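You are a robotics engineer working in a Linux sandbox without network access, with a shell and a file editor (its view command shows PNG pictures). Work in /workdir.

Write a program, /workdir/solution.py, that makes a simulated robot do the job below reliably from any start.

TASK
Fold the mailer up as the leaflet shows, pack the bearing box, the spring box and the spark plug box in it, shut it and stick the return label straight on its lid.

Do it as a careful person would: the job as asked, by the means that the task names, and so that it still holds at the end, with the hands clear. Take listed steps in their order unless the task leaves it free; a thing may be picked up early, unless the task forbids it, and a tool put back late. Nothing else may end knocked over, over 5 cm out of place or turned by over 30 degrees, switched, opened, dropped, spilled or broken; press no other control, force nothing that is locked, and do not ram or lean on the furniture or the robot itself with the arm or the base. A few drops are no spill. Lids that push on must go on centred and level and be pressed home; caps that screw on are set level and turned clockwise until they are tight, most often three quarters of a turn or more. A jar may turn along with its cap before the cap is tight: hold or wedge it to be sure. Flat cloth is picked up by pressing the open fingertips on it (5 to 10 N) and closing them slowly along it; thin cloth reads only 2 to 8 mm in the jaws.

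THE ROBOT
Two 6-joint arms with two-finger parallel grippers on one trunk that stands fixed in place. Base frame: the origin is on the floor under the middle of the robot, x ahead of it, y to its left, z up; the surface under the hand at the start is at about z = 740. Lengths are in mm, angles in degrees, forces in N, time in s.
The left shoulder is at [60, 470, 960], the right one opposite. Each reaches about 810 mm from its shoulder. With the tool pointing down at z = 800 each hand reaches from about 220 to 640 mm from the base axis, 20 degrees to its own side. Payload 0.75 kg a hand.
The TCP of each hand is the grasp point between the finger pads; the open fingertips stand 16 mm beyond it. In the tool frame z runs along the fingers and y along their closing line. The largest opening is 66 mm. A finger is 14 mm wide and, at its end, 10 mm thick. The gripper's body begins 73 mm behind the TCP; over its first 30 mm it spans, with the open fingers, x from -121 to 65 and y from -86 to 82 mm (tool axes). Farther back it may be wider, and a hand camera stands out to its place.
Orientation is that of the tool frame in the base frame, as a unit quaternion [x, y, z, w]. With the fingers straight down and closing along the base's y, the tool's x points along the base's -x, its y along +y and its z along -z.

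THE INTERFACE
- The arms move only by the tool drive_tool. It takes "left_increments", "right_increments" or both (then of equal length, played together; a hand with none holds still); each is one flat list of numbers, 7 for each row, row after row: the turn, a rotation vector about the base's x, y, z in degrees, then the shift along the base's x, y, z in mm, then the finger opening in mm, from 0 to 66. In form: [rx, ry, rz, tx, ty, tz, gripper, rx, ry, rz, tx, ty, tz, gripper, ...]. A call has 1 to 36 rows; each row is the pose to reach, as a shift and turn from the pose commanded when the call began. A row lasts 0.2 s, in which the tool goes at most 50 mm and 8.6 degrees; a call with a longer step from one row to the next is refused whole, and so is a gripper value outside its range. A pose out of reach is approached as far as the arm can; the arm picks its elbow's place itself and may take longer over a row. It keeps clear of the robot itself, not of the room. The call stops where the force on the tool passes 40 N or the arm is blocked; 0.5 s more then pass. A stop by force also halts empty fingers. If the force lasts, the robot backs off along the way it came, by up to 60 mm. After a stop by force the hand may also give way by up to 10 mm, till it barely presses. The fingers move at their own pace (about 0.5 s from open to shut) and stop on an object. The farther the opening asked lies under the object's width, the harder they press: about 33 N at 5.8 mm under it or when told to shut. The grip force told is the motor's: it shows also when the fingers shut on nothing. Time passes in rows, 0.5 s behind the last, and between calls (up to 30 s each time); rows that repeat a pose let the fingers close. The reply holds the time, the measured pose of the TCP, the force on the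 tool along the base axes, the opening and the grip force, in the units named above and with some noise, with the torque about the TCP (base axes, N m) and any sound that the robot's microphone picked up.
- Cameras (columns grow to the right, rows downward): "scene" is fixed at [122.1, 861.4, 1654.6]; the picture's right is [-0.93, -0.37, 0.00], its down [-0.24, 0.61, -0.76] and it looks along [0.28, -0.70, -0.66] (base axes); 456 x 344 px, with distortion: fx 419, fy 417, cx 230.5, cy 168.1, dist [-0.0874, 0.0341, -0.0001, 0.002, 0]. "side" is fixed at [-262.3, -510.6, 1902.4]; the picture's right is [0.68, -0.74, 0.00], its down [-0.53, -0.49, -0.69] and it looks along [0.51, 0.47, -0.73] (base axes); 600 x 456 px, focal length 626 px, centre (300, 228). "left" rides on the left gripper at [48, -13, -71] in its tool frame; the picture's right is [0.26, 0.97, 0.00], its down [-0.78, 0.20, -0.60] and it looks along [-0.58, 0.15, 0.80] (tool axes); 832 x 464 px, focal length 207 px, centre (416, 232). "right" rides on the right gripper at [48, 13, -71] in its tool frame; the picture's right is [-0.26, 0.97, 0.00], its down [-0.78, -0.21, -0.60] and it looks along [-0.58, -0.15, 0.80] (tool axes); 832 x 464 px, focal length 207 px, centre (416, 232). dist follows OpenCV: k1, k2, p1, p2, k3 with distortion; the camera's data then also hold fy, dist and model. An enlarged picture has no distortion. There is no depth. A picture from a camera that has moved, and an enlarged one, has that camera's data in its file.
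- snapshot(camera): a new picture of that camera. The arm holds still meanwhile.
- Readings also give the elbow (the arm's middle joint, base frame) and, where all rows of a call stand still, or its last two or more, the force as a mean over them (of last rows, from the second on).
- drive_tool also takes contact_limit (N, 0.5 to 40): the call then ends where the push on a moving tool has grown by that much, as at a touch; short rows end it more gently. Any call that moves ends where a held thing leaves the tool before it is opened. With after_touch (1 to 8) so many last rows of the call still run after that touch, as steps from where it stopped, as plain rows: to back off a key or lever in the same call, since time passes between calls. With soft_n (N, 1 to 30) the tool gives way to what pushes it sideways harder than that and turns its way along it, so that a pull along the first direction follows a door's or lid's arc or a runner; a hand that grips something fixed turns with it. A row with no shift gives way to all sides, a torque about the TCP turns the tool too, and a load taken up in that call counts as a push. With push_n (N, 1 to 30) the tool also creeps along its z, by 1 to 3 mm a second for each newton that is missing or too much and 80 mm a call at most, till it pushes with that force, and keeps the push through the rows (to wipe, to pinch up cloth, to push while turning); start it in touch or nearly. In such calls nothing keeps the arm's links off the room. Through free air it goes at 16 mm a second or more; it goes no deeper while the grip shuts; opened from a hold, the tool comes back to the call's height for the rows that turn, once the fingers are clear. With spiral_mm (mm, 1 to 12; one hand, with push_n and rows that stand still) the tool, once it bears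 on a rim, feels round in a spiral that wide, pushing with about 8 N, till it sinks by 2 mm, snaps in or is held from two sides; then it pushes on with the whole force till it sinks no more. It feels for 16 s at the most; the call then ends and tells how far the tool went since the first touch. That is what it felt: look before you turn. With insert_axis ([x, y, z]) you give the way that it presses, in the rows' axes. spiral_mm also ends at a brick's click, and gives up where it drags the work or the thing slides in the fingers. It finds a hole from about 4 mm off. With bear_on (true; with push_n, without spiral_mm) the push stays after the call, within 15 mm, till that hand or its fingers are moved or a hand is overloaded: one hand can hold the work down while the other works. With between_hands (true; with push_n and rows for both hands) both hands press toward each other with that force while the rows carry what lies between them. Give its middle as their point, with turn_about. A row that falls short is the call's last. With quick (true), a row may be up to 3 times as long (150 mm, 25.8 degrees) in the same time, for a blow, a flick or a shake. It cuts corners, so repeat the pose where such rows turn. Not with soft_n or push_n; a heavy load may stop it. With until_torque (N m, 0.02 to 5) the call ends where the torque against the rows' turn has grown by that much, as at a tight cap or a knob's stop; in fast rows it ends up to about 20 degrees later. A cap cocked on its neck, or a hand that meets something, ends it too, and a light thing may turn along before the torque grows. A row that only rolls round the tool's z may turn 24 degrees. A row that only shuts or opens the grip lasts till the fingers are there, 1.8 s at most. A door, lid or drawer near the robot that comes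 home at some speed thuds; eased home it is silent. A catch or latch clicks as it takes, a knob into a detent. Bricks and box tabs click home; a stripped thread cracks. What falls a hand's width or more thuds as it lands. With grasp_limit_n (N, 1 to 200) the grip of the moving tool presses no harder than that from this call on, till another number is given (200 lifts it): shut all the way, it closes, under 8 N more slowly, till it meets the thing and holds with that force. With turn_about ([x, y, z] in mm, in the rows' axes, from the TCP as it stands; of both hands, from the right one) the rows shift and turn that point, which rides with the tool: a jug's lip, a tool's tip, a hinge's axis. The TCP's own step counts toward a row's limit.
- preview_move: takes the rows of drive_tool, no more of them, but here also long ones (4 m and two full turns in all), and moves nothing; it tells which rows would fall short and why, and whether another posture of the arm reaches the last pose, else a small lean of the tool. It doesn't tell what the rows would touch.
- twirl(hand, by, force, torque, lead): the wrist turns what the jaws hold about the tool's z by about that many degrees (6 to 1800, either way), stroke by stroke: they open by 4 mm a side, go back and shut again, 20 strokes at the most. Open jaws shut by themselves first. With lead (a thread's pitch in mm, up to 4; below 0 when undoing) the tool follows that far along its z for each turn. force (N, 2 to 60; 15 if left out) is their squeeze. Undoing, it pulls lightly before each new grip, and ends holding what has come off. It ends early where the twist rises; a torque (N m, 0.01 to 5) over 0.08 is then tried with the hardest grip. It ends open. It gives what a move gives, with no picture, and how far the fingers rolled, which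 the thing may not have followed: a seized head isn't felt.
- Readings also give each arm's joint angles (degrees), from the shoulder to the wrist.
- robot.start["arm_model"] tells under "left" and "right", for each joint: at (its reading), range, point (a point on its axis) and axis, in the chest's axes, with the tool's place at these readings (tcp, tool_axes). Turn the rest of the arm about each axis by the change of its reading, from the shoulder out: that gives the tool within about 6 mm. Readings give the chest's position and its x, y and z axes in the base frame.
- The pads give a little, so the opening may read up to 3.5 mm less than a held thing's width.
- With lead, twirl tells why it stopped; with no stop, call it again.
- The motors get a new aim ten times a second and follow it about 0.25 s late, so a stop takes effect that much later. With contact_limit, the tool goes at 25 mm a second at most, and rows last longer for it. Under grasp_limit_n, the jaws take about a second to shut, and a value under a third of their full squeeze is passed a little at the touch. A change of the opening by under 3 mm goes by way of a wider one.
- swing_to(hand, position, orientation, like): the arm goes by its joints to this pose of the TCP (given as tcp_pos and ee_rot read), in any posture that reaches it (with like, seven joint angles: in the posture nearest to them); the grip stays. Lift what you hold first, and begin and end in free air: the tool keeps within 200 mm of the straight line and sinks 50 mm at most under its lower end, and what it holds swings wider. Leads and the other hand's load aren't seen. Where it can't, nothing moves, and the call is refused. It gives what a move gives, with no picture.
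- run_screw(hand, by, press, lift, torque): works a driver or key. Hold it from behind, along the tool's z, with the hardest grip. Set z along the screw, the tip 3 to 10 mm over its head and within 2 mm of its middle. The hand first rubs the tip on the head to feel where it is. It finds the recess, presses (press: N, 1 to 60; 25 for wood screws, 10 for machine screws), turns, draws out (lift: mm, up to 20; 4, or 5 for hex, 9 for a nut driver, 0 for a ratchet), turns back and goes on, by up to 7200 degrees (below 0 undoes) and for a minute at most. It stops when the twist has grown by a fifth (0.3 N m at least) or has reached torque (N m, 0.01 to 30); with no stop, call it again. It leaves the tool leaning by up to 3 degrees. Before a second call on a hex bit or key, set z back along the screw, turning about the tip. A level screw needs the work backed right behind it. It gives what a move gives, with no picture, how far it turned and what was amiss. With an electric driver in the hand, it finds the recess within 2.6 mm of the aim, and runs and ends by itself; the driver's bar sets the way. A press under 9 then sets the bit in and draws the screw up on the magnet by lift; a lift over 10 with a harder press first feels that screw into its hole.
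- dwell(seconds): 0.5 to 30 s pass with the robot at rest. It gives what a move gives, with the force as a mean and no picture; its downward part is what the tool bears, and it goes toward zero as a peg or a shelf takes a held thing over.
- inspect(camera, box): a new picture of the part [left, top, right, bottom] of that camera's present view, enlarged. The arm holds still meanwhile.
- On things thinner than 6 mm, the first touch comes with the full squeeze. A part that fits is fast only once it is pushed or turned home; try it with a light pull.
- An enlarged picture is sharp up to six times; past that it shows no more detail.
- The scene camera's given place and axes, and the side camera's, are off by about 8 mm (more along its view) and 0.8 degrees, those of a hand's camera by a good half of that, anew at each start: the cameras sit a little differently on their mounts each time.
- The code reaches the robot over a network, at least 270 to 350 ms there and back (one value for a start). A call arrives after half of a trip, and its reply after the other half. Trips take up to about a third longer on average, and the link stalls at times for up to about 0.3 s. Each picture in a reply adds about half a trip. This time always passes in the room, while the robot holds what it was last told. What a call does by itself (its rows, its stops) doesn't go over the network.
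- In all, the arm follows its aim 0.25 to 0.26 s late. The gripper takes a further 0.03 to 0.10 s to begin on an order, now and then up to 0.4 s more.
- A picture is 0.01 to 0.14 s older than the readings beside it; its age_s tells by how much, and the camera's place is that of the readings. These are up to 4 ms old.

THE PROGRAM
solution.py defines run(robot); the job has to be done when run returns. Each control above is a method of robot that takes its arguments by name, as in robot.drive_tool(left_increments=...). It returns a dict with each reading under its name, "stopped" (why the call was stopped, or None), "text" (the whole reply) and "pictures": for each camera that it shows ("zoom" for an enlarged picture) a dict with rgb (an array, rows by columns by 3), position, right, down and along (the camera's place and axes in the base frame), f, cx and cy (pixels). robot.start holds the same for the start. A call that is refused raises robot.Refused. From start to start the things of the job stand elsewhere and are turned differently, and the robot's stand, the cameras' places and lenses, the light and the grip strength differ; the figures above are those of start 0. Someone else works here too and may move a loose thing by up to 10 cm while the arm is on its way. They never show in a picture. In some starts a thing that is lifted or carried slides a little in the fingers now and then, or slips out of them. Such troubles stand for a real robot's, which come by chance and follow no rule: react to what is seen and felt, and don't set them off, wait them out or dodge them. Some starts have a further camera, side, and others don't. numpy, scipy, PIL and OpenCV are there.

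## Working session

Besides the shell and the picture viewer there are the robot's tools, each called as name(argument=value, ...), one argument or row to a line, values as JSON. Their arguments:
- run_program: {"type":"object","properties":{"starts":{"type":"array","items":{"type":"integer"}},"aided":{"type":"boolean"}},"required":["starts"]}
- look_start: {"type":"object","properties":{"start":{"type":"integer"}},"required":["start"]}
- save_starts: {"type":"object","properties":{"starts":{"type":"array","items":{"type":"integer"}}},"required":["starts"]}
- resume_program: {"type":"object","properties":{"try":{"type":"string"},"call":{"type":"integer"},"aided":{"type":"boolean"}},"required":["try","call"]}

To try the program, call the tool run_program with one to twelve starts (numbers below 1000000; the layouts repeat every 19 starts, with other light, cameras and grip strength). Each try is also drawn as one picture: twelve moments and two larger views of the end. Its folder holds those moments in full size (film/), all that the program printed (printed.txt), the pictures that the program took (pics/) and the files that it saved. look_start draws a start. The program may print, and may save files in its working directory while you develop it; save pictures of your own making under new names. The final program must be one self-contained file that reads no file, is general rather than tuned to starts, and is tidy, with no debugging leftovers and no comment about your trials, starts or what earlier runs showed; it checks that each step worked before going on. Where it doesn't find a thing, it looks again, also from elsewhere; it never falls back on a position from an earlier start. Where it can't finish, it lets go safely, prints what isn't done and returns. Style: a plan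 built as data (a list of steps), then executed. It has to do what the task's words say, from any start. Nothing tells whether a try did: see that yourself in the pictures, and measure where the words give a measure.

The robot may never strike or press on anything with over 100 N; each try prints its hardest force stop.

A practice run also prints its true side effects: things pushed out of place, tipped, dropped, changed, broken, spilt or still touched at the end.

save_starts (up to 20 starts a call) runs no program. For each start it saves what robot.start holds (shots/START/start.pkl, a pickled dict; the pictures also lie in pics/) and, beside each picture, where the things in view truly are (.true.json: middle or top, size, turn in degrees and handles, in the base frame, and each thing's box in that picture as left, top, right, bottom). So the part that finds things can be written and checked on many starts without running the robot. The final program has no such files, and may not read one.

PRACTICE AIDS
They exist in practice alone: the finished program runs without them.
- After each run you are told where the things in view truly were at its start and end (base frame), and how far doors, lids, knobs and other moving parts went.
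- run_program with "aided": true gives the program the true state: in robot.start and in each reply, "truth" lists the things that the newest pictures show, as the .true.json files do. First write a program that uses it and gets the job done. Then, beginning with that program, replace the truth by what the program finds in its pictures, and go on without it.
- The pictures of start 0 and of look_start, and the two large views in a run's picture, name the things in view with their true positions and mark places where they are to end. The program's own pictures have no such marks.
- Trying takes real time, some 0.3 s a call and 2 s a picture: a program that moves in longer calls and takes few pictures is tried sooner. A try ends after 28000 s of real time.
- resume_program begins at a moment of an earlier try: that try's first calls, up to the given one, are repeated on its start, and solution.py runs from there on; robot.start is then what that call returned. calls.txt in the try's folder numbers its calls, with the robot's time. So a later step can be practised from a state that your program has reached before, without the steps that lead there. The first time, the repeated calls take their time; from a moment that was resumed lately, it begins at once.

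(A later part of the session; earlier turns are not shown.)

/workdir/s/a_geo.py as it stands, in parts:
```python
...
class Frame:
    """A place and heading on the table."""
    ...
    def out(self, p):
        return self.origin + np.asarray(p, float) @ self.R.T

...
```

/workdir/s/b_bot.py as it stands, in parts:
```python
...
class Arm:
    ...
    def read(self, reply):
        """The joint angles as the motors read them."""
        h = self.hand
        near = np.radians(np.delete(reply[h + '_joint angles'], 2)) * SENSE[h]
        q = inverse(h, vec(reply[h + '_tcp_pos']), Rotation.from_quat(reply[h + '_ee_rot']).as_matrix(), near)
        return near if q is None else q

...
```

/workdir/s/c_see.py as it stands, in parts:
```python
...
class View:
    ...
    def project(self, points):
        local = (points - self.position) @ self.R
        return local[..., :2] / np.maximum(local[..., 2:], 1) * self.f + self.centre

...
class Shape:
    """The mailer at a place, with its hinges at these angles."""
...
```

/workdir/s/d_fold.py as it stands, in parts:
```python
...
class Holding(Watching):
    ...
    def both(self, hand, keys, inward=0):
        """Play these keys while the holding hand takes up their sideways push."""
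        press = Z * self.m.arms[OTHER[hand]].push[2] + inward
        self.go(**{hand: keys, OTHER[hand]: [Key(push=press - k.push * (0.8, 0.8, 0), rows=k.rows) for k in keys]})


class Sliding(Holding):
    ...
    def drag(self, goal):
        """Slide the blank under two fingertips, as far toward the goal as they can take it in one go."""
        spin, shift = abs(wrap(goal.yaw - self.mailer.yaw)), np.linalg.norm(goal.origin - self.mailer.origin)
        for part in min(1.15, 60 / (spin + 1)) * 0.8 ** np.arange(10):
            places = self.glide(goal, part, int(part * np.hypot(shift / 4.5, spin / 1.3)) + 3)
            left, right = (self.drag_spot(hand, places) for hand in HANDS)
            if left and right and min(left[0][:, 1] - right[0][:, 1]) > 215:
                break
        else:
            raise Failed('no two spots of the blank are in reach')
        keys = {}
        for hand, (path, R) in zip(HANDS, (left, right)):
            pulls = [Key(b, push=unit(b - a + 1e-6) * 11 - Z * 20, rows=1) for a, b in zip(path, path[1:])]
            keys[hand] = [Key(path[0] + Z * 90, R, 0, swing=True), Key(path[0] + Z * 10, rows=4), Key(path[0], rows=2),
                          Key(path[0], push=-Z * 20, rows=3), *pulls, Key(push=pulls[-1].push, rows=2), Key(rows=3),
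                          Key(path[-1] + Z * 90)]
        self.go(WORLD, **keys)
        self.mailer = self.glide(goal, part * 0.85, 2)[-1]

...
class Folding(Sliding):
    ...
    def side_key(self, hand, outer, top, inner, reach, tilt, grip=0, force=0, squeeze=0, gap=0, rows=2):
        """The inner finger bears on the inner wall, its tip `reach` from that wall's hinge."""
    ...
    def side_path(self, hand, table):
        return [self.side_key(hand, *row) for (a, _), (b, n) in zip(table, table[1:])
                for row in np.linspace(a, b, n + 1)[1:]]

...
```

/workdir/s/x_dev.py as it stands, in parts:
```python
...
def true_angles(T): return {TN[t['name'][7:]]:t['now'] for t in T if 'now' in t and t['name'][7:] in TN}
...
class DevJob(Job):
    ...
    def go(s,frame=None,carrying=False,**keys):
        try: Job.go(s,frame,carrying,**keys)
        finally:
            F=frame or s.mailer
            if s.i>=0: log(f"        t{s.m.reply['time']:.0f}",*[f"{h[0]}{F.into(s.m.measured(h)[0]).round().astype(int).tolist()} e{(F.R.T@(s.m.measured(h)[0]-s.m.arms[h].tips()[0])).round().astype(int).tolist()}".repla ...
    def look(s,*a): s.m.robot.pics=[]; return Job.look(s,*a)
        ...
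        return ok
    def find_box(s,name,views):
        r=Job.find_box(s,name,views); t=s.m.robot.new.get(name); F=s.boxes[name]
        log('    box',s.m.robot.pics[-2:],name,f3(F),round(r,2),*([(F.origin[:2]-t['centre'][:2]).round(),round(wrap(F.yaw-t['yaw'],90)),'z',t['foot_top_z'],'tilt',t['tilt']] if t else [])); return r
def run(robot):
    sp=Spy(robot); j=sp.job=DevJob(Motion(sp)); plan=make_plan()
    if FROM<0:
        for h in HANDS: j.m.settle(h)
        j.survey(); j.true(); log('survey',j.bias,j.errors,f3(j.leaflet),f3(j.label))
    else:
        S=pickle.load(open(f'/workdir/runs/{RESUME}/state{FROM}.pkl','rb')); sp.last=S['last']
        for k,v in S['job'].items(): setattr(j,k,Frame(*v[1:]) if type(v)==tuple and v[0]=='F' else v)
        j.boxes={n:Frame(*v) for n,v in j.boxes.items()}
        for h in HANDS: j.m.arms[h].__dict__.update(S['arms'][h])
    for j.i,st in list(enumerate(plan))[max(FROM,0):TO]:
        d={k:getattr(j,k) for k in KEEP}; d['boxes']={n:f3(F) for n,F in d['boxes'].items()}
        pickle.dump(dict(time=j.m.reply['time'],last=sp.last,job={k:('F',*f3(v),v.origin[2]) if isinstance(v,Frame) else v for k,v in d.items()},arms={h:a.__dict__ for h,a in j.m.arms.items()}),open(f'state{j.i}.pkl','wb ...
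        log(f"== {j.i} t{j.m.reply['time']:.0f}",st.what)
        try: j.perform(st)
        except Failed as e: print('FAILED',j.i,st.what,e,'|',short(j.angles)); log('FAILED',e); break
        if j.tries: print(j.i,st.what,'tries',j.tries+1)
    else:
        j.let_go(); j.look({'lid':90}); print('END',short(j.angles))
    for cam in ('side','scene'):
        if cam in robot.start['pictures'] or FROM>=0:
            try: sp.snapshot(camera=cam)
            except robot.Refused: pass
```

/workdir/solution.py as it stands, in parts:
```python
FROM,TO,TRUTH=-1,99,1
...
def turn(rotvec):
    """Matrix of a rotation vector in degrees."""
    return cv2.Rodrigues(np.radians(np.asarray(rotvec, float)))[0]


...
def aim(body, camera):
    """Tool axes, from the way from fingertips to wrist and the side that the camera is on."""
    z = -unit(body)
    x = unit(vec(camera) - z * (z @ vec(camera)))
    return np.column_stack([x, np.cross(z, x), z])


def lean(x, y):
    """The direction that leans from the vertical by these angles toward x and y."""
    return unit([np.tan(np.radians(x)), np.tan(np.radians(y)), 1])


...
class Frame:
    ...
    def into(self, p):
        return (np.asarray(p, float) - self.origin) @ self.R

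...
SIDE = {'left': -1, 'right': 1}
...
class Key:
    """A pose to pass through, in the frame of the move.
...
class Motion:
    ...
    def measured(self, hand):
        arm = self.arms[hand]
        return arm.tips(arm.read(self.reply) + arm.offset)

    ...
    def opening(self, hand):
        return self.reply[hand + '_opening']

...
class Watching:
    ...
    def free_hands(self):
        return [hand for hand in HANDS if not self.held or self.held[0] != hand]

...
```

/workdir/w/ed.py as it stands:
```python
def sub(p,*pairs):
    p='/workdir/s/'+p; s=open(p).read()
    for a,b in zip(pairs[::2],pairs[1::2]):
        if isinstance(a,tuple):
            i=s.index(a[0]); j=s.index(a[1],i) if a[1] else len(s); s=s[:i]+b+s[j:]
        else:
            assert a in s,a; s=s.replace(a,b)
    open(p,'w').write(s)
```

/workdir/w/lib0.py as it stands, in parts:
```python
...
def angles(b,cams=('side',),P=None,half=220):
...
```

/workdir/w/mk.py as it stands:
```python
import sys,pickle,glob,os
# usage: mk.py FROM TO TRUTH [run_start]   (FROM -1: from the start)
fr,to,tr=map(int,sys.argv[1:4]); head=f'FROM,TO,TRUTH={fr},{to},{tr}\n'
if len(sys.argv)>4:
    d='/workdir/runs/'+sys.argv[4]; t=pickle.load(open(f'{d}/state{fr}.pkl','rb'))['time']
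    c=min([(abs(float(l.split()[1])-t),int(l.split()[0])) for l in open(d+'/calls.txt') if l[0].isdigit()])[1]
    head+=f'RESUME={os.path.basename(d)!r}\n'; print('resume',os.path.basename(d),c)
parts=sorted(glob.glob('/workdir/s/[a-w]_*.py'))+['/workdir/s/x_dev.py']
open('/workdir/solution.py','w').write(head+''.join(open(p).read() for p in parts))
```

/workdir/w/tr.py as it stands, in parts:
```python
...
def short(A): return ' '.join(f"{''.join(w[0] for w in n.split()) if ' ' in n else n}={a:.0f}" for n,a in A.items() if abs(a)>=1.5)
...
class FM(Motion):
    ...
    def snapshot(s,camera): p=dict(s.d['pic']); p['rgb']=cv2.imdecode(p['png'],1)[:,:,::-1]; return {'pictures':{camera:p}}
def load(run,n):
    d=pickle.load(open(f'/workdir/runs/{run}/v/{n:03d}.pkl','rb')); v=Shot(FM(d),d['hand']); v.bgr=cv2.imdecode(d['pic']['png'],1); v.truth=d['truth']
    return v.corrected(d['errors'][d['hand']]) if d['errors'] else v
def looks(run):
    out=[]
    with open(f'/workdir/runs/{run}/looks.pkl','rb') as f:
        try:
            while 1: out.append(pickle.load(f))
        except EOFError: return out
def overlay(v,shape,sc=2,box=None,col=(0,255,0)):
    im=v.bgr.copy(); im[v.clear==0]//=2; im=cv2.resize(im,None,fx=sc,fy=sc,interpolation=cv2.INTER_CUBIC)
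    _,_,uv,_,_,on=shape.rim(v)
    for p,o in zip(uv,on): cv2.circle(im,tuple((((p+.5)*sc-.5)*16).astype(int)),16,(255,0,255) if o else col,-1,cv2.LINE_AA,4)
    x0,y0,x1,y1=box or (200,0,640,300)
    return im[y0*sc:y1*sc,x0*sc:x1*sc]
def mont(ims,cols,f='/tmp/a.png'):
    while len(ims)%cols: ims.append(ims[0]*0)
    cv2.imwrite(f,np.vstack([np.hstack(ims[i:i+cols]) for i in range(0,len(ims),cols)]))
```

```bash
cd /workdir; cat > /tmp/q.py <<'E'
exec(open('/workdir/w/tr.py').read())
ims=[]
for run,ns in (('064_start3',(86,87,88)),('064_start8',(77,78,79)),('064_start0',(83,84,85))):
  L=looks(run)
  for n in ns:
    l=[l for l in L if n in l['pics']][0]; v=load(run,n); print(run,n,short(l['angles']))
    S=Shape(Frame(*l['got'][0]),l['got'][1]); c=v.project(S.place.out((-100 if v.hand=='left' else 100,0,40))).astype(int); x0,y0=c[0]-75,max(c[1]-65,0)
    ims.append(overlay(v,S,4,(x0,y0,x0+150,y0+130)))
mont(ims,3)
E
python3 /tmp/q.py
```

```text
064_start3 86 front=91 rfe=90 rbe=89 back=86 lfe=91
064_start3 87 front=90 rfe=90 rbe=89 back=86 lfe=89
064_start3 88 front=90 rfe=90 rbe=89 back=86 lfe=89
064_start8 77 rfe=90 front=91 rbe=87 back=85 lfe=91
064_start8 78 rfe=90 front=91 rbe=87 back=86 lfe=89
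064_start8 79 rfe=90 front=91 rbe=87 back=86 lfe=89
064_start0 83 front=90 lfe=90 lt=90 li=89 lo=90 lbe=90 back=87 rfe=74
064_start0 84 front=91 lfe=90 lt=90 li=89 lo=90 lbe=90 back=87 rfe=88
064_start0 85 front=91 lfe=90 lt=90 li=89 lo=90 lbe=90 back=87 rfe=88
```

View /tmp/a.png

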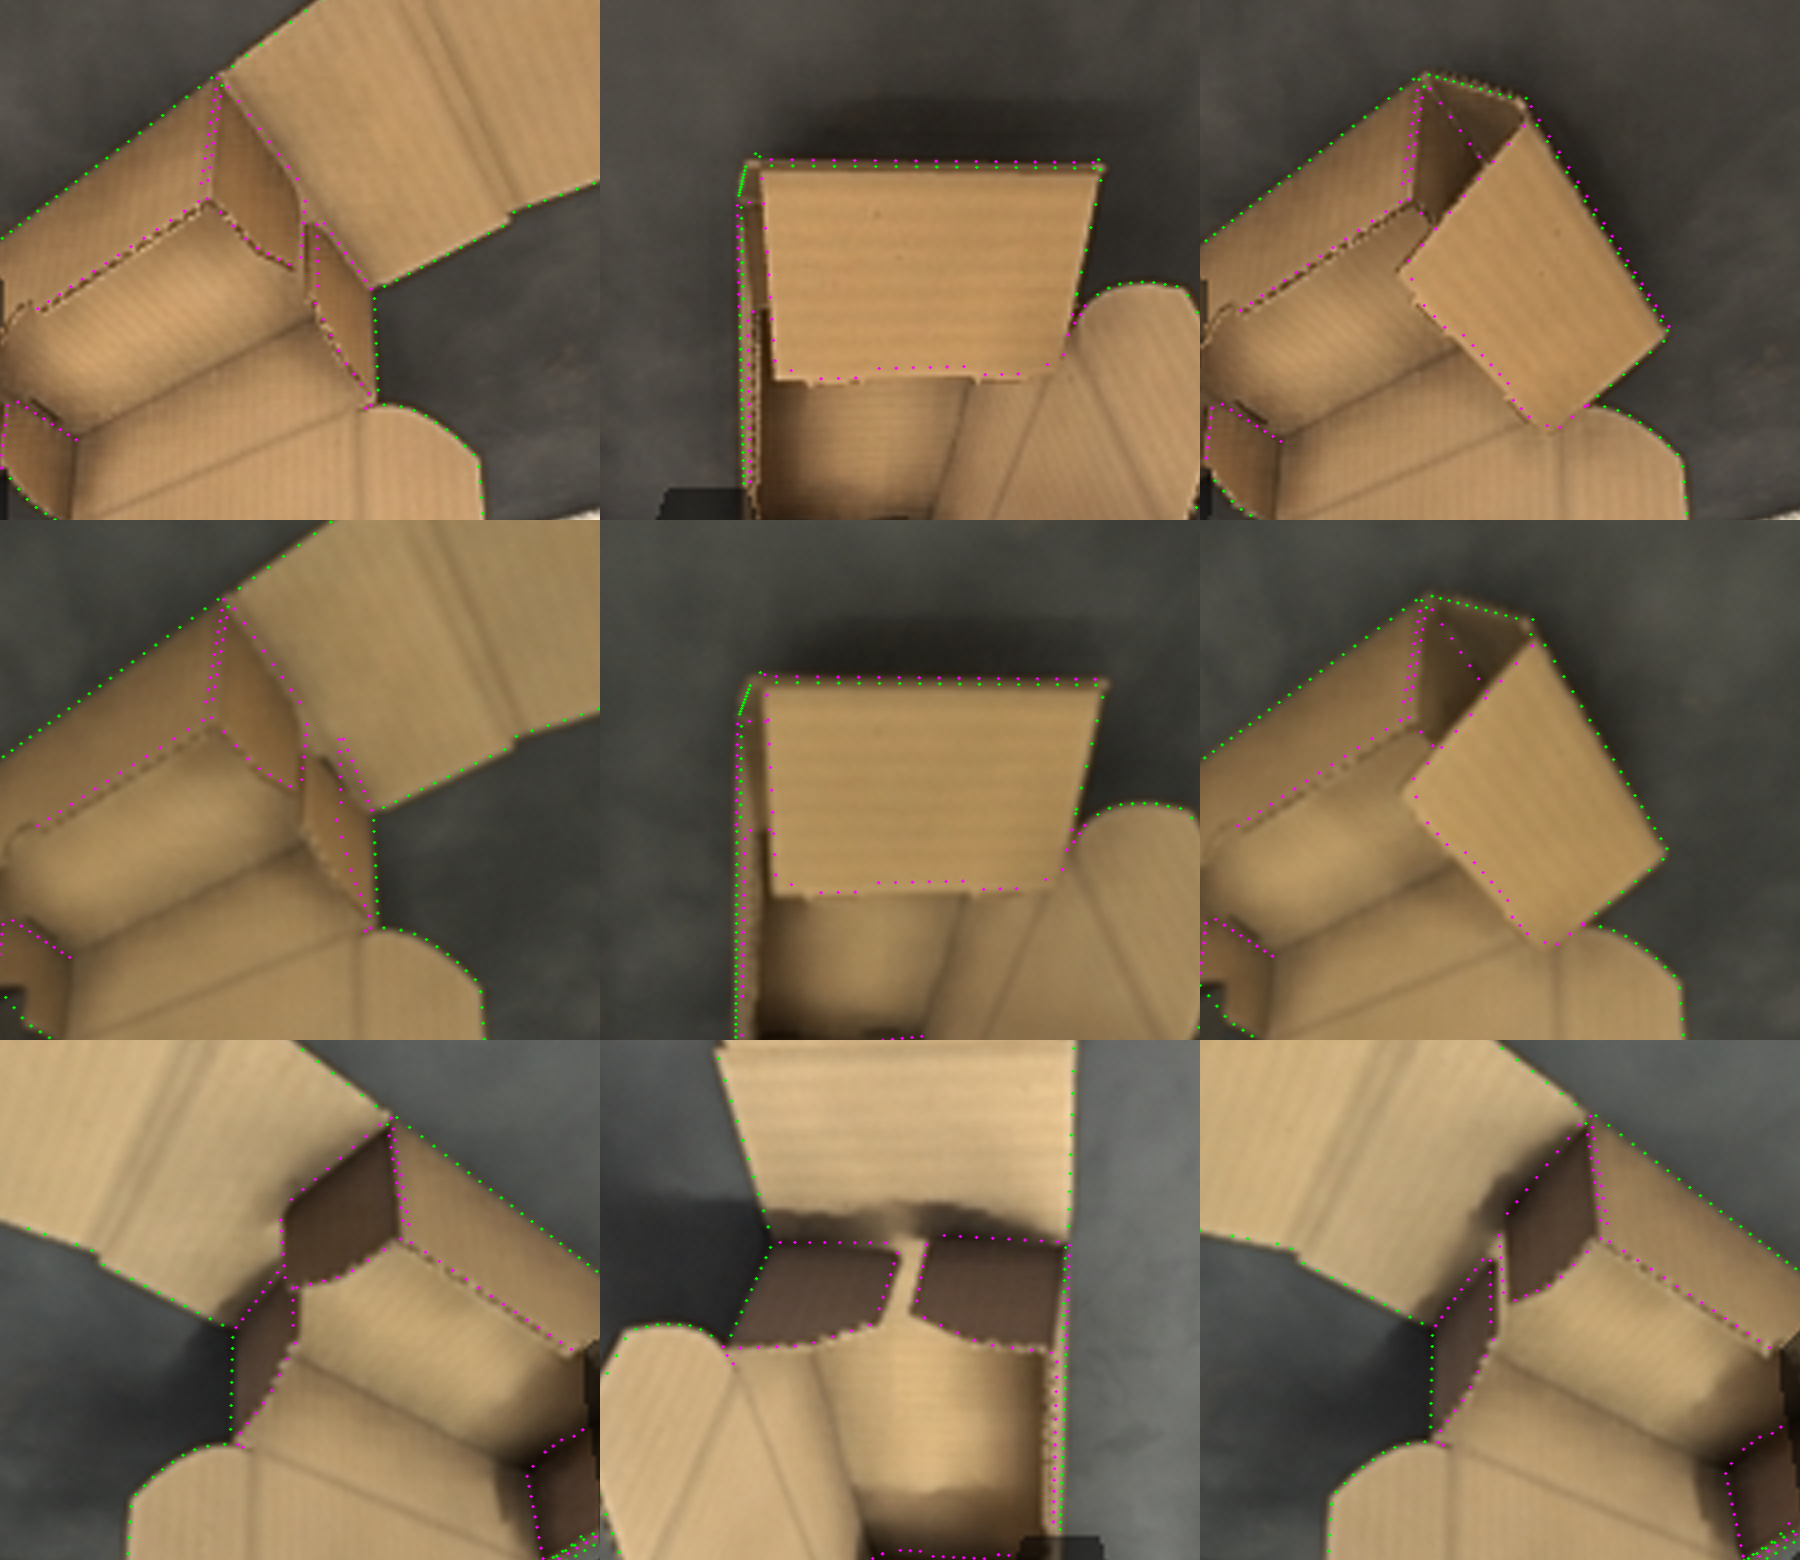

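```bash
cd /workdir; python3 - <<'E'
exec(open('w/ed.py').read())
sub('x_dev.py',"    for j.i,st in list(enumerate(plan))","    if 'experiment' in globals(): j.i=FROM; return experiment(j,plan)\n    for j.i,st in list(enumerate(plan))",
"    def find_box(s,",'''    def probe(s,tag='',only=''):
        r=s.m.robot.snapshot(camera='scene'); A=true_angles(r['truth'])
        print(tag,' '.join(f"{''.join(w[0] for w in n.split())}={a:.1f}" for n,a in sorted(A.items()) if any(w in n for w in only.split(','))),*[f"{h[0]}{s.mailer.into(s.m.measured(h)[0])} g{s.m.opening(h):.1f} F{s.mailer.R.T@s.m.reply[h+'_force']}" for h in s.free_hands()],*[l for l in s.m.reply['text'].split('\\n') if 'heard' in l]); return A
    def find_box(s,''')
s=open('w/mk.py').read()
s=s.replace("open('/workdir/solution.py'","parts+=sys.argv[5:]\nopen('/workdir/solution.py'"); open('w/mk.py','w').write(s)
sub('d_fold.py',"* 11 - Z * 20","* 7.5 - Z * 14","push=-Z * 20, rows=3), *pulls","push=-Z * 14, rows=3), *pulls")
E
cat > w/e1.py <<'E'
def experiment(j,plan):
    hand='left'; s=SIDE[hand]; self=j; j.look(); P=lambda t:j.probe(t,'left')
    outer, top, inner=(self.angles[f'{hand} {name}'] for name in ('outer', 'top', 'inner'))
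    start = self.side_key(hand, outer, top, inner, 50, 4, gap=12, rows=None)
    self.go(**{hand: [Key(start.p + Z * 80, start.R, 0, at=start.at, swing=True), start]})
    path = [((outer, top, inner, 50, 4, 0, 0, 0), 0), ((outer, top, inner, 50, 4, 0, 0, 6), 2), ((0, 18, 26, 50, 6, 0, 2, 5), 4),
            ((12, 20, 26, 50, 10, 0, 2, 3), 3), ((45, 22, 24, 49, 16, 0, 2, 1), 4), ((86, 26, 24, 36, 18, 56, 3, 0), 6),
            ((91, 50, 26, 38, 18, 56, 4, 0), 3), ((91, 80, 28, 42, 12, 56, 3.5, 0), 3), ((90, 90, 48, 45, 4, 44, 3.5, 0), 3),
            ((90, 88, 70, 45, -2, 30, 4, 0), 3)]
    P('start')
    self.both(hand, self.side_path(hand, path[:6])); P('up')
    for i in range(5,9): self.go(**{hand: self.side_path(hand, path[i:i+2])}); P(path[i+1][0][:3])
    def key(tilt, grip, rows=3):
        return Key((s * 100, -5, 36), turn(Y * s * tilt) @ aim(lean(0, -12), Y), grip, rows=rows, at=(0, 0, -14))
    for a in ((2,15),(5,0),(0,0),(-4,0),(-9,0),(-3,9),(0,13),(0,30)):
        self.go(**{hand:[key(*a)]}); P(a)
E
python3 w/mk.py 19 99 1 064_start8 w/e1.py
```

```text
resume 064_start8 286
```

```bash
cd /workdir && ls && ls runs | tail -15 && wc -l s/*.py && cat w/e1.py && cat w/mk.py
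```

```text
old
pics
runs
s
shots
solution.py
start0
w
062_start13
062_start14
062_start16
062_start2
062_start5
063_start0
063_start1
063_start2
063_start5
064_start0
064_start11
064_start15
064_start3
064_start6
064_start8
  318 s/a_geo.py
  190 s/b_bot.py
  337 s/c_see.py
  125 s/c_watch.py
  309 s/d_fold.py
  187 s/e_pack.py
   57 s/f_label.py
  106 s/g_job.py
   92 s/x_dev.py
   98 s/x_dry.py
 1819 total
def experiment(j,plan):
    hand='left'; s=SIDE[hand]; self=j; j.look(); P=lambda t:j.probe(t,'left')
    outer, top, inner=(self.angles[f'{hand} {name}'] for name in ('outer', 'top', 'inner'))
    start = self.side_key(hand, outer, top, inner, 50, 4, gap=12, rows=None)
    self.go(**{hand: [Key(start.p + Z * 80, start.R, 0, at=start.at, swing=True), start]})
    path = [((outer, top, inner, 50, 4, 0, 0, 0), 0), ((outer, top, inner, 50, 4, 0, 0, 6), 2), ((0, 18, 26, 50, 6, 0, 2, 5), 4),
            ((12, 20, 26, 50, 10, 0, 2, 3), 3), ((45, 22, 24, 49, 16, 0, 2, 1), 4), ((86, 26, 24, 36, 18, 56, 3, 0), 6),
            ((91, 50, 26, 38, 18, 56, 4, 0), 3), ((91, 80, 28, 42, 12, 56, 3.5, 0), 3), ((90, 90, 48, 45, 4, 44, 3.5, 0), 3),
            ((90, 88, 70, 45, -2, 30, 4, 0), 3)]
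    P('start')
    self.both(hand, self.side_path(hand, path[:6])); P('up')
    for i in range(5,9): self.go(**{hand: self.side_path(hand, path[i:i+2])}); P(path[i+1][0][:3])
    def key(tilt, grip, rows=3):
        return Key((s * 100, -5, 36), turn(Y * s * tilt) @ aim(lean(0, -12), Y), grip, rows=rows, at=(0, 0, -14))
    for a in ((2,15),(5,0),(0,0),(-4,0),(-9,0),(-3,9),(0,13),(0,30)):
        self.go(**{hand:[key(*a)]}); P(a)
import sys,pickle,glob,os
# usage: mk.py FROM TO TRUTH [run_start]   (FROM -1: from the start)
fr,to,tr=map(int,sys.argv[1:4]); head=f'FROM,TO,TRUTH={fr},{to},{tr}\n'
if len(sys.argv)>4:
    d='/workdir/runs/'+sys.argv[4]; t=pickle.load(open(f'{d}/state{fr}.pkl','rb'))['time']
    c=min([(abs(float(l.split()[1])-t),int(l.split()[0])) for l in open(d+'/calls.txt') if l[0].isdigit()])[1]
    head+=f'RESUME={os.path.basename(d)!r}\n'; print('resume',os.path.basename(d),c)
parts=sorted(glob.glob('/workdir/s/[a-w]_*.py'))+['/workdir/s/x_dev.py']
parts+=sys.argv[5:]
open('/workdir/solution.py','w').write(head+''.join(open(p).read() for p in parts))
```

```bash
cd /workdir && cat s/a_geo.py s/b_bot.py
```

```text
import copy
import functools
import itertools
import re

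import cv2
import numpy as np
from scipy.optimize import least_squares
from scipy.spatial import ConvexHull
from scipy.spatial.distance import cdist
from scipy.spatial.transform import Rotation

HANDS = ('left', 'right')
TABLE = 740.0
X, Y, Z = np.eye(3)


class Failed(Exception):
    """A step did not come off."""


# ---------------------------------------------------------------- geometry

def vec(*a):
    return np.array(a, float).ravel()


def unit(v):
    v = np.asarray(v, float)
    return v / np.linalg.norm(v)


def sind(a):
    return np.sin(np.radians(a))


def cosd(a):
    return np.cos(np.radians(a))


def wrap(a, period=360):
    return (a + period / 2) % period - period / 2


def turn(rotvec):
    """Matrix of a rotation vector in degrees."""
    return cv2.Rodrigues(np.radians(np.asarray(rotvec, float)))[0]


def rotvec(R):
    return np.degrees(Rotation.from_matrix(R).as_rotvec())


def aim(body, camera):
    """Tool axes, from the way from fingertips to wrist and the side that the camera is on."""
    z = -unit(body)
    x = unit(vec(camera) - z * (z @ vec(camera)))
    return np.column_stack([x, np.cross(z, x), z])


def lean(x, y):
    """The direction that leans from the vertical by these angles toward x and y."""
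    return unit([np.tan(np.radians(x)), np.tan(np.radians(y)), 1])


def polar(azimuth, elevation=0):
    return vec(cosd(elevation) * cosd(azimuth), cosd(elevation) * sind(azimuth), sind(elevation))


def slant(azimuth, elevation, roll, side=1):
    """Tool axes with the wrist that way from the fingertips and the camera below, or their mirror image."""
    return aim(polar(azimuth, elevation) * (side, 1, 1), -Z) @ turn(Z * roll * side)


class Frame:
    """A place and heading on the table."""

    def __init__(self, x=0, y=0, yaw=0, z=TABLE):
        self.origin, self.yaw, self.R = vec(x, y, z), yaw, turn(Z * yaw)

    def out(self, p):
        return self.origin + np.asarray(p, float) @ self.R.T

    def into(self, p):
        return (np.asarray(p, float) - self.origin) @ self.R

    def moved(self, x=0, y=0, yaw=0, z=0):
        """The frame that lies at this place and heading in this one."""
        x, y, z = self.out((x, y, z))
        return Frame(x, y, self.yaw + yaw, z)


WORLD = Frame(z=0)


# ---------------------------------------------------------------- the arms

TIP, FINGER, FLANK = 16.0, 9.0, 0.27
SHOULDER = {'left': vec(60, 470, 960), 'right': vec(60, -470, 960)}
SENSE = {'left': vec(-1, 1, 1, -1, 1, -1), 'right': np.ones(6)}
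UPPER_ARM, FOREARM, HAND = vec(59.55, 0, 300), 300.0, 199.8
Q_MIN = np.radians([-175, -104, 2, -175, -105, -175])
Q_MAX = np.radians([175, 70, 178, 175, 126, 175])
STIFFNESS = vec(180, 260, 500, 70, 280, 10)


def about_y(a):
    c, s = np.cos(a), np.sin(a)
    return np.array([[c, 0, s], [0, 1, 0], [-s, 0, c]])


def about_z(a):
    c, s = np.cos(a), np.sin(a)
    return np.array([[c, -s, 0], [s, c, 0], [0, 0, 1]])


def chain(hand, q):
    """TCP, tool axes, and a point and the direction of each joint's axis."""
    R0 = about_z(q[0])
    R1 = R0 @ about_y(q[1])
    R2 = R1 @ about_y(q[2])
    R3 = R2 @ about_z(q[3])
    R4 = R3 @ about_y(q[4])
    R = R4 @ about_z(q[5])
    shoulder = SHOULDER[hand]
    elbow = shoulder + R1 @ UPPER_ARM
    wrist = elbow + R2[:, 2] * FOREARM
    points = np.array([shoulder, shoulder, elbow, wrist, wrist, wrist])
    axes = np.array([Z, R0[:, 1], R0[:, 1], R2[:, 2], R3[:, 1], R4[:, 2]])
    return wrist + R[:, 2] * HAND, R, points, axes


def forward(hand, q):
    return chain(hand, q)[:2]


def postures(hand, p, R):
    """The joint angles for a TCP pose with the wrist either way, the more natural first; none out of reach."""
    w = p - R[:, 2] * HAND - SHOULDER[hand]
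    upper, crook = np.linalg.norm(UPPER_ARM), np.arctan2(UPPER_ARM[0], UPPER_ARM[2])
    c = (w @ w - upper ** 2 - FOREARM ** 2) / (2 * upper * FOREARM)
    if abs(c) > 1:
        return []
    waist, bend = np.arctan2(w[1], w[0]), np.arccos(c)
    shoulder = (np.arctan2(np.hypot(w[0], w[1]), w[2]) - crook
                - np.arctan2(FOREARM * np.sin(bend), upper + FOREARM * c))
    W = (about_z(waist) @ about_y(shoulder + bend + crook)).T @ R
    options = [vec(waist, shoulder, bend + crook, np.arctan2(s * W[1, 2], s * W[0, 2]),
                   s * np.arccos(np.clip(W[2, 2], -1, 1)), np.arctan2(s * W[2, 1], -s * W[2, 0]))
               for s in (1, -1)]
    return sorted(options, key=lambda q: abs(q[3]) + 0.3 * abs(q[5]) + 9 * (leeway(q) < 5))


def inverse(hand, p, R, near=None):
    """Joint angles for a TCP pose, or None out of reach."""
    return min(postures(hand, p, R), key=lambda q: 0 if near is None else abs(q - near).sum(), default=None)


def leeway(q):
    """Degrees to the nearest joint limit or to the stretched elbow."""
    if q is None:
        return -1.0
    return np.degrees(min((q - Q_MIN).min(), (Q_MAX - q).min(), q[2] - np.radians(20)))


def droop(hand, q):
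    """How far the joints sag under the arm's weight, and how far they trail for friction."""
    _, R, points, axes = chain(hand, q)
    shoulder, elbow, wrist = points[[0, 2, 3]]
    torque = np.zeros(6)
    for mass, centre, joint in ((0.79, shoulder + (elbow - shoulder) * 0.85, 1),
                                (0.32, elbow + (wrist - elbow) * 0.35, 2),
                                (0.41, elbow + (wrist - elbow) * 0.85, 3),
                                (0.115, wrist + R[:, 2] * 47, 4),
                                (0.65, wrist + R[:, 2] * 95 - R[:, 0] * 12, 5)):
        arm = centre - points[:joint + 1]
        torque[:joint + 1] += (axes[:joint + 1, 1] * arm[:, 0] - axes[:joint + 1, 0] * arm[:, 1]) * mass * 0.00981
    sag = torque * vec(0, 0.18, 0.125, 1, 0.6, 2.8)
    play = vec(0.17, 0.43, 0.3, 0.25, 0.33, 0.2) + abs(torque) * vec(0, 0.095, 0.04, 0, 0, 0)
    return np.radians(sag), np.radians(play)


def give(hand, q, force):
    """How far beyond their place the joints are aimed for the fingertips to push with this force."""
    p, R, points, axes = chain(hand, q)
    return np.cross(axes, (p + R[:, 2] * TIP - points) / 1000) @ force / STIFFNESS


def block(x, y, z):
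    return np.array(list(itertools.product(x, y, z)), float)


def gripper_parts(opening):
    """The corners of the gripper's convex parts, in tool axes from between the fingertips."""
    parts = []
    for s in (1, -1):
        parts.append(np.vstack([block((-w, w), (s * (opening / 2 + a), s * (opening / 2 + b)), [-d])
                                for d, w, a, b in ((0, 6.5, 0, 9), (30, 16, 0, 17), (66, 28, 4, 28), (89, 28, 4, 28))]))
    return parts + [block((-25, 25), (-86, 86), (-120, -89)), block((25, 68), (-28, 28), (-115, -82)),
                    block((-121, -25), (-25, 25), (-155, -102)), block((-35, 35), (-42, 42), (-240, -120))]


GRIPPER = np.vstack(gripper_parts(30))


def faces(corners):
    return np.unique(ConvexHull(corners).equations.round(5), axis=0)


def distance(points, bodies):
    """How near the points come to these convex bodies, at the least."""
    return min((points @ planes[:, :3].T + planes[:, 3]).max(1).min() for planes in map(faces, bodies))


def filled(parts):
    """Points all over these convex parts."""
    return np.vstack([np.linspace(a, b, int(np.linalg.norm(b - a) / 15) + 2)
                      for part in parts for a, b in itertools.combinations(part, 2)])


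@functools.cache
def gripper_points(opening):
    return filled(gripper_parts(opening))


def gripper_at(hand, q):
    p, R = forward(hand, q)
    return p + (GRIPPER + Z * TIP) @ R.T


def lowest(hand, q):
    corners = gripper_at(hand, q)
    return corners[corners[:, 2].argmin()]


def raised(hand, q, floor):
    """These joint angles, with the shoulder lifted till the gripper is no lower than the floor."""
    for _ in range(3):
        p = lowest(hand, q)
        q = q - np.eye(6)[1] * max(floor - p[2], 0) / max((p - SHOULDER[hand]) @ about_z(q[0])[:, 0], 250)
    return q


# ---------------------------------------------------------------- the mailer

def mirrored(half):
    return list(half) + [(-x, y) for x, y in half[::-1]]


def make_panels():
    """name: (parent, point on the hinge, the way it points when flat, outline), in the flat blank."""
    notch = [(0.01, -109), (5, -110.3), (9, -114), (10.5, -119.5)]
    panels = {
        'base': (None, (0, 0), (0, 1), mirrored([(103.3, -56.5), (103.3, 56.5)])),
        'front': ('base', (0, -56.5), (0, -1), mirrored(notch + [(100, -119.5), (100, -56.5)])),
        'back': ('base', (0, 56.5), (0, 1), mirrored([(100, 56.5), (100, 119.5)])),
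        'lid': ('back', (0, 119.5), (0, 1), mirrored([(92, 119.5), (92, 229.5)])),
        'tuck': ('lid', (0, 229.5), (0, 1),
                 mirrored([(87, 229.5), (87, 265), (84, 275), (77, 282.5), (66.5, 285.5)])),
    }
    ear = [(100, 60), (148.5, 60), (151.5, 63), (151.5, 101.5), (127, 115), (100, 117.5)]
    edge = [(173.1, -53.5), (233, -50.5), (233, -40), (236, -38), (236, -20), (233, -18)]
    side = {
        'outer': ('base', 103.3, [(103.3, -57.5), (166.2, -57.5), (166.2, 57.5), (103.3, 57.5)]),
        'top': ('outer', 166.2, [(166.2, -53.5), (173.1, -53.5), (173.1, 53.5), (166.2, 53.5)]),
        'inner': ('top', 173.1, edge + [(x, -y) for x, y in edge[::-1]]),
        'front ear': ('front', 100, [(x, -y) for x, y in ear[::-1]]),
        'back ear': ('back', 100, ear),
        'wing': ('lid', 92, [(92, 122.5), (100, 122.5), (110, 127), (122, 136), (135, 152), (145, 168),
                             (145, 203), (92, 222)]),
    }
    for hand, s in SIDE.items():
        for name, (parent, x, outline) in side.items():
            panels[f'{hand} {name}'] = (f'{hand} {parent}' if parent in side else parent, (s * x, 0), (s, 0),
                                        [(s * a, b) for a, b in outline[::s]])
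    return {name: (parent, vec(*at, CARD / 2), vec(*way, 0), np.array([(*p, CARD / 2) for p in outline]))
            for name, (parent, at, way, outline) in panels.items()}


CARD = 3.0
SIDE = {'left': -1, 'right': 1}
OTHER = {'left': 'right', 'right': 'left'}
PANELS = make_panels()


def fold_up(angles):
    """For each panel the rotation and shift from the flat blank, in the mailer's frame."""
    placed = {'base': (np.eye(3), np.zeros(3))}
    for name, (parent, at, way, _) in PANELS.items():
        if parent:
            R0, t0 = placed[parent]
            R = turn(vec(way[1], -way[0], 0) * angles.get(name, 0))
            placed[name] = R0 @ R, t0 + R0 @ (at - R @ at)
    return placed


def pave(outline, step):
    """Points along a flat outline and over its inside."""
    rim = [a + (b - a) * t for a, b in zip(outline, np.roll(outline, -1, 0))
           for t in np.linspace(0, 1, int(np.linalg.norm(b - a) / step) + 1, endpoint=False)]
    low, high, flat = outline.min(0), outline.max(0), outline[:, :2].astype(np.float32)
    return np.array(rim + [(x, y, low[2]) for x in np.arange(low[0], high[0], step) for y in np.arange(low[1], high[1], step)
                           if cv2.pointPolygonTest(flat, (float(x), float(y)), False) > 0])


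FACES = {name: pave(outline, 2) - Z * CARD / 2 for name, (*_, outline) in PANELS.items()}
SHUT_FINGERS = faces(np.vstack(gripper_parts(0)[:2]))


def stand_off(p, R, points, way):
    """How far along `way` the shut fingers at p must move to just touch these points."""
    depth = (points - p) @ R @ SHUT_FINGERS[:, :3].T + SHUT_FINGERS[:, 3]
    rate = SHUT_FINGERS[:, :3] @ (way @ R)
    rate = np.where(abs(rate) < 1e-6, 1e-6, rate)
    enter = np.where(rate > 0, depth / rate, -np.inf).max(1)
    leave = np.where(rate < 0, depth / rate, np.inf).min(1)
    return leave[leave > enter].max()


# ---------------------------------------------------------------- moving

class Key:
    """A pose to pass through, in the frame of the move.

    p: where the point `at` (tool axes, from between the fingertips) goes; R: tool axes; grip: the opening;
    push: the force that the fingertips exert; rows: how long it takes; swing: go there by the joints.
    """

    def __init__(self, p=None, R=None, grip=None, push=(0, 0, 0), rows=None, at=(0, 0, 0), swing=False):
        self.p, self.R, self.grip, self.push = p, R, grip, vec(push)
        self.rows, self.at, self.swing = rows, vec(at), swing


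class Arm:
    """What is known of one arm: the errors of its readings, and what it was last told."""

    def __init__(self, hand):
        self.hand, self.offset, self.trail = hand, np.zeros(6), np.zeros(6)
        self.command = self.q = self.push = self.grip = self.adrift = None

    def read(self, reply):
        """The joint angles as the motors read them."""
        h = self.hand
        near = np.radians(np.delete(reply[h + '_joint angles'], 2)) * SENSE[h]
        q = inverse(h, vec(reply[h + '_tcp_pos']), Rotation.from_quat(reply[h + '_ee_rot']).as_matrix(), near)
        return near if q is None else q

    def tips(self, q=None):
        """The point between the fingertips and the tool axes; by default where they were last sent."""
        p, R = forward(self.hand, self.q if q is None else q)
        return p + R[:, 2] * TIP, R

    def ease(self, frame, keys, q):
        """The least leeway of the joints on the way from q through these keys."""
        try:
            return min(leeway(q), *(leeway(row[0]) for row in self.route(frame, [Key(), *keys], q)))
        except Failed:
            return -1

    def route(self, frame, keys, q=None, count=None):
        """Joint angles, push and opening for each row through these keys, or through the first few of them."""
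        h, q, push, grip, rows = self.hand, self.q if q is None else q, self.push, self.grip, []
        for i, key in enumerate(keys[:count]):
            p0, R0 = self.tips(q)
            R1 = R0 if key.R is None else frame.R @ key.R
            p1 = p0 if key.p is None else frame.out(key.p) - R1 @ key.at
            push1, grip1, q0 = frame.R @ key.push, grip if key.grip is None else key.grip, q
            if key.swing:
                q1 = max(postures(h, p1 - R1[:, 2] * TIP, R1), default=None,
                         key=lambda q: min(self.ease(frame, keys[i + 1:], q), 12))
                if leeway(q1) < 0:
                    raise Failed(f'the {h} hand cannot reach {np.round(p1)}')
                n = key.rows or int(np.degrees(abs(q1 - q0) * vec(0.25, 0.25, 0.2, 0.14, 0.16, 0.13)).max() * 1.3) + 2
            else:
                spin = rotvec(R1 @ R0.T)
                n = key.rows or int(max(np.linalg.norm(p1 - p0) / 25, np.linalg.norm(spin) / 5)) + 1
            for t in np.arange(1, n + 1) / n:
                if key.swing:
                    q = raised(h, q0 + (q1 - q0) * t, lowest(h, q0)[2] * (1 - t) + lowest(h, q1)[2] * t)
                else:
                    R = turn(spin * t) @ R0
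                    near, q = q, inverse(h, p0 + (p1 - p0) * t - R[:, 2] * TIP, R, q)
                    if leeway(q) < 0 or abs(q - near).max() > 1:
                        raise Failed(f'the {h} hand cannot go straight to {np.round(p1)}')
                rows.append((q, push + (push1 - push) * t, grip + (grip1 - grip) * t if key.rows else grip1))
            push, grip = push1, grip1
        return rows

    def advance(self, q, push, grip):
        """The pose and opening to command so that the soft joints come to rest at q."""
        h = self.hand
        load = give(h, q, push)
        self.trail = np.clip(self.trail + np.degrees(q + load - self.q - give(h, q, self.push)) / 0.08, -1, 1)
        self.q, self.push, self.grip = q, push, grip
        sag, play = droop(h, q)
        return (*forward(h, q - self.offset - sag + play * self.trail + load), grip)


class Motion:
    """Both arms, driven in true coordinates."""

    def __init__(self, robot):
        self.robot, self.reply = robot, robot.start
        self.arms = {h: Arm(h) for h in HANDS}

    def anchor(self, hand):
        """Make the command known by aiming the arm at where it stands."""
        arm = self.arms[hand]
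        q = arm.read(self.reply)
        p, R = arm.command = forward(hand, q - droop(hand, q)[0])
        try:
            self.reply = self.robot.swing_to(hand=hand, position=list(p), orientation=list(Rotation.from_matrix(R).as_quat()),
                                             like=self.reply[hand + '_joint angles'])
            arm.adrift = False
        except self.robot.Refused:
            arm.adrift = True
        return q

    def settle(self, hand):
        """Start afresh from where the arm stands."""
        arm = self.arms[hand]
        arm.q, arm.push, arm.trail = self.anchor(hand) + arm.offset, np.zeros(3), np.zeros(6)
        if arm.grip is None:
            arm.grip = float(np.clip(self.reply[hand + '_opening'], 0, 66))

    def verify(self, hand):
        """In free air: start afresh if the arm is not where it was sent."""
        arm = self.arms[hand]
        q = arm.read(self.reply) + arm.offset
        if arm.adrift or np.linalg.norm(arm.tips(q)[0] - arm.tips()[0]) > 6 or abs(q - arm.q).max() > 0.3:
            self.settle(hand)

    def measured(self, hand):
        arm = self.arms[hand]
        return arm.tips(arm.read(self.reply) + arm.offset)

    def bodies(self, hand):
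        """The convex parts of the gripper and the arm, where the readings put them."""
        p, R, joints, _ = chain(hand, self.arms[hand].read(self.reply))
        cube = block(*[(-42, 42)] * 3)
        return ([p + (part + Z * TIP) @ R.T for part in gripper_parts(self.opening(hand))]
                + [np.vstack([joints[i] + cube, joints[i + 1] + cube]) for i in (1, 2)])

    def opening(self, hand):
        return self.reply[hand + '_opening']

    def can(self, hand, frame, keys):
        try:
            return bool(self.arms[hand].route(frame, keys))
        except Failed:
            return False

    def go(self, frame, keys, carrying=False):
        """Play the keys of one hand or both together. After an opening swing, make sure of where the arm has got to."""
        routes = {h: self.arms[h].route(frame, k) for h, k in keys.items()}
        swings = {h: self.arms[h].route(frame, k, count=1) for h, k in keys.items() if k[0].swing}
        if swings:
            self.play(swings, carrying)
            for h in swings:
                self.verify(h)
            routes = {h: self.arms[h].route(frame, k[k[0].swing:]) for h, k in keys.items() if k[k[0].swing:]}
        if routes:
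            self.play(routes, carrying)

    def play(self, routes, carrying):
        """Unless carrying, what leaves the jaws is no reason to stop."""
        rows = [{h: self.arms[h].advance(*r[min(i, len(r) - 1)]) for h, r in routes.items()}
                for i in range(max(map(len, routes.values())))]
        while rows:
            rows = self.paced(rows)
            count = -(-len(rows) // -(-len(rows) // 36))
            why = self.send(rows[:count])
            if why and not carrying and 'left the tool' in why:
                count = int(re.search(r'row (\d+)', why)[1]) - 1
                idle = {h: (*arm.command, arm.grip) for h, arm in self.arms.items()}
                rows = [{**idle, **row} for row in rows]
                for h in HANDS:
                    self.anchor(h)
            elif why:
                for h in HANDS:
                    self.settle(h)
                raise Failed(why)
            rows = rows[count:]

    def paced(self, rows):
        """The rows, with more put in wherever a step would be too long."""
        last, paced = {h: self.arms[h].command for h in rows[0]}, []
        for row in rows:
            steps = {h: (p - last[h][0], rotvec(R @ last[h][1].T)) for h, (p, R, _) in row.items()}
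            n = int(max(max(np.linalg.norm(d) / 49, np.linalg.norm(r) / 8.5) for d, r in steps.values())) + 1
            paced += [{h: (last[h][0] + d * t, turn(r * t) @ last[h][1], row[h][2]) for h, (d, r) in steps.items()}
                      for t in np.arange(1, n + 1) / n]
            last = row
        return paced

    def send(self, rows):
        """One call; tells why it ended early, if it did."""
        increments = {}
        for h in rows[0]:
            p0, R0 = self.arms[h].command
            increments[h + '_increments'] = [float(v) for p, R, grip in (row[h] for row in rows)
                                             for v in (*rotvec(R @ R0.T), *(p - p0), grip)]
            self.arms[h].command = rows[-1][h][:2]
        self.reply = self.robot.drive_tool(**increments)
        return self.reply['stopped'] or next((line for line in self.reply['text'].splitlines() if 'out of reach' in line), None)

    def wait(self, seconds):
        self.reply = self.robot.dwell(seconds=seconds)
```

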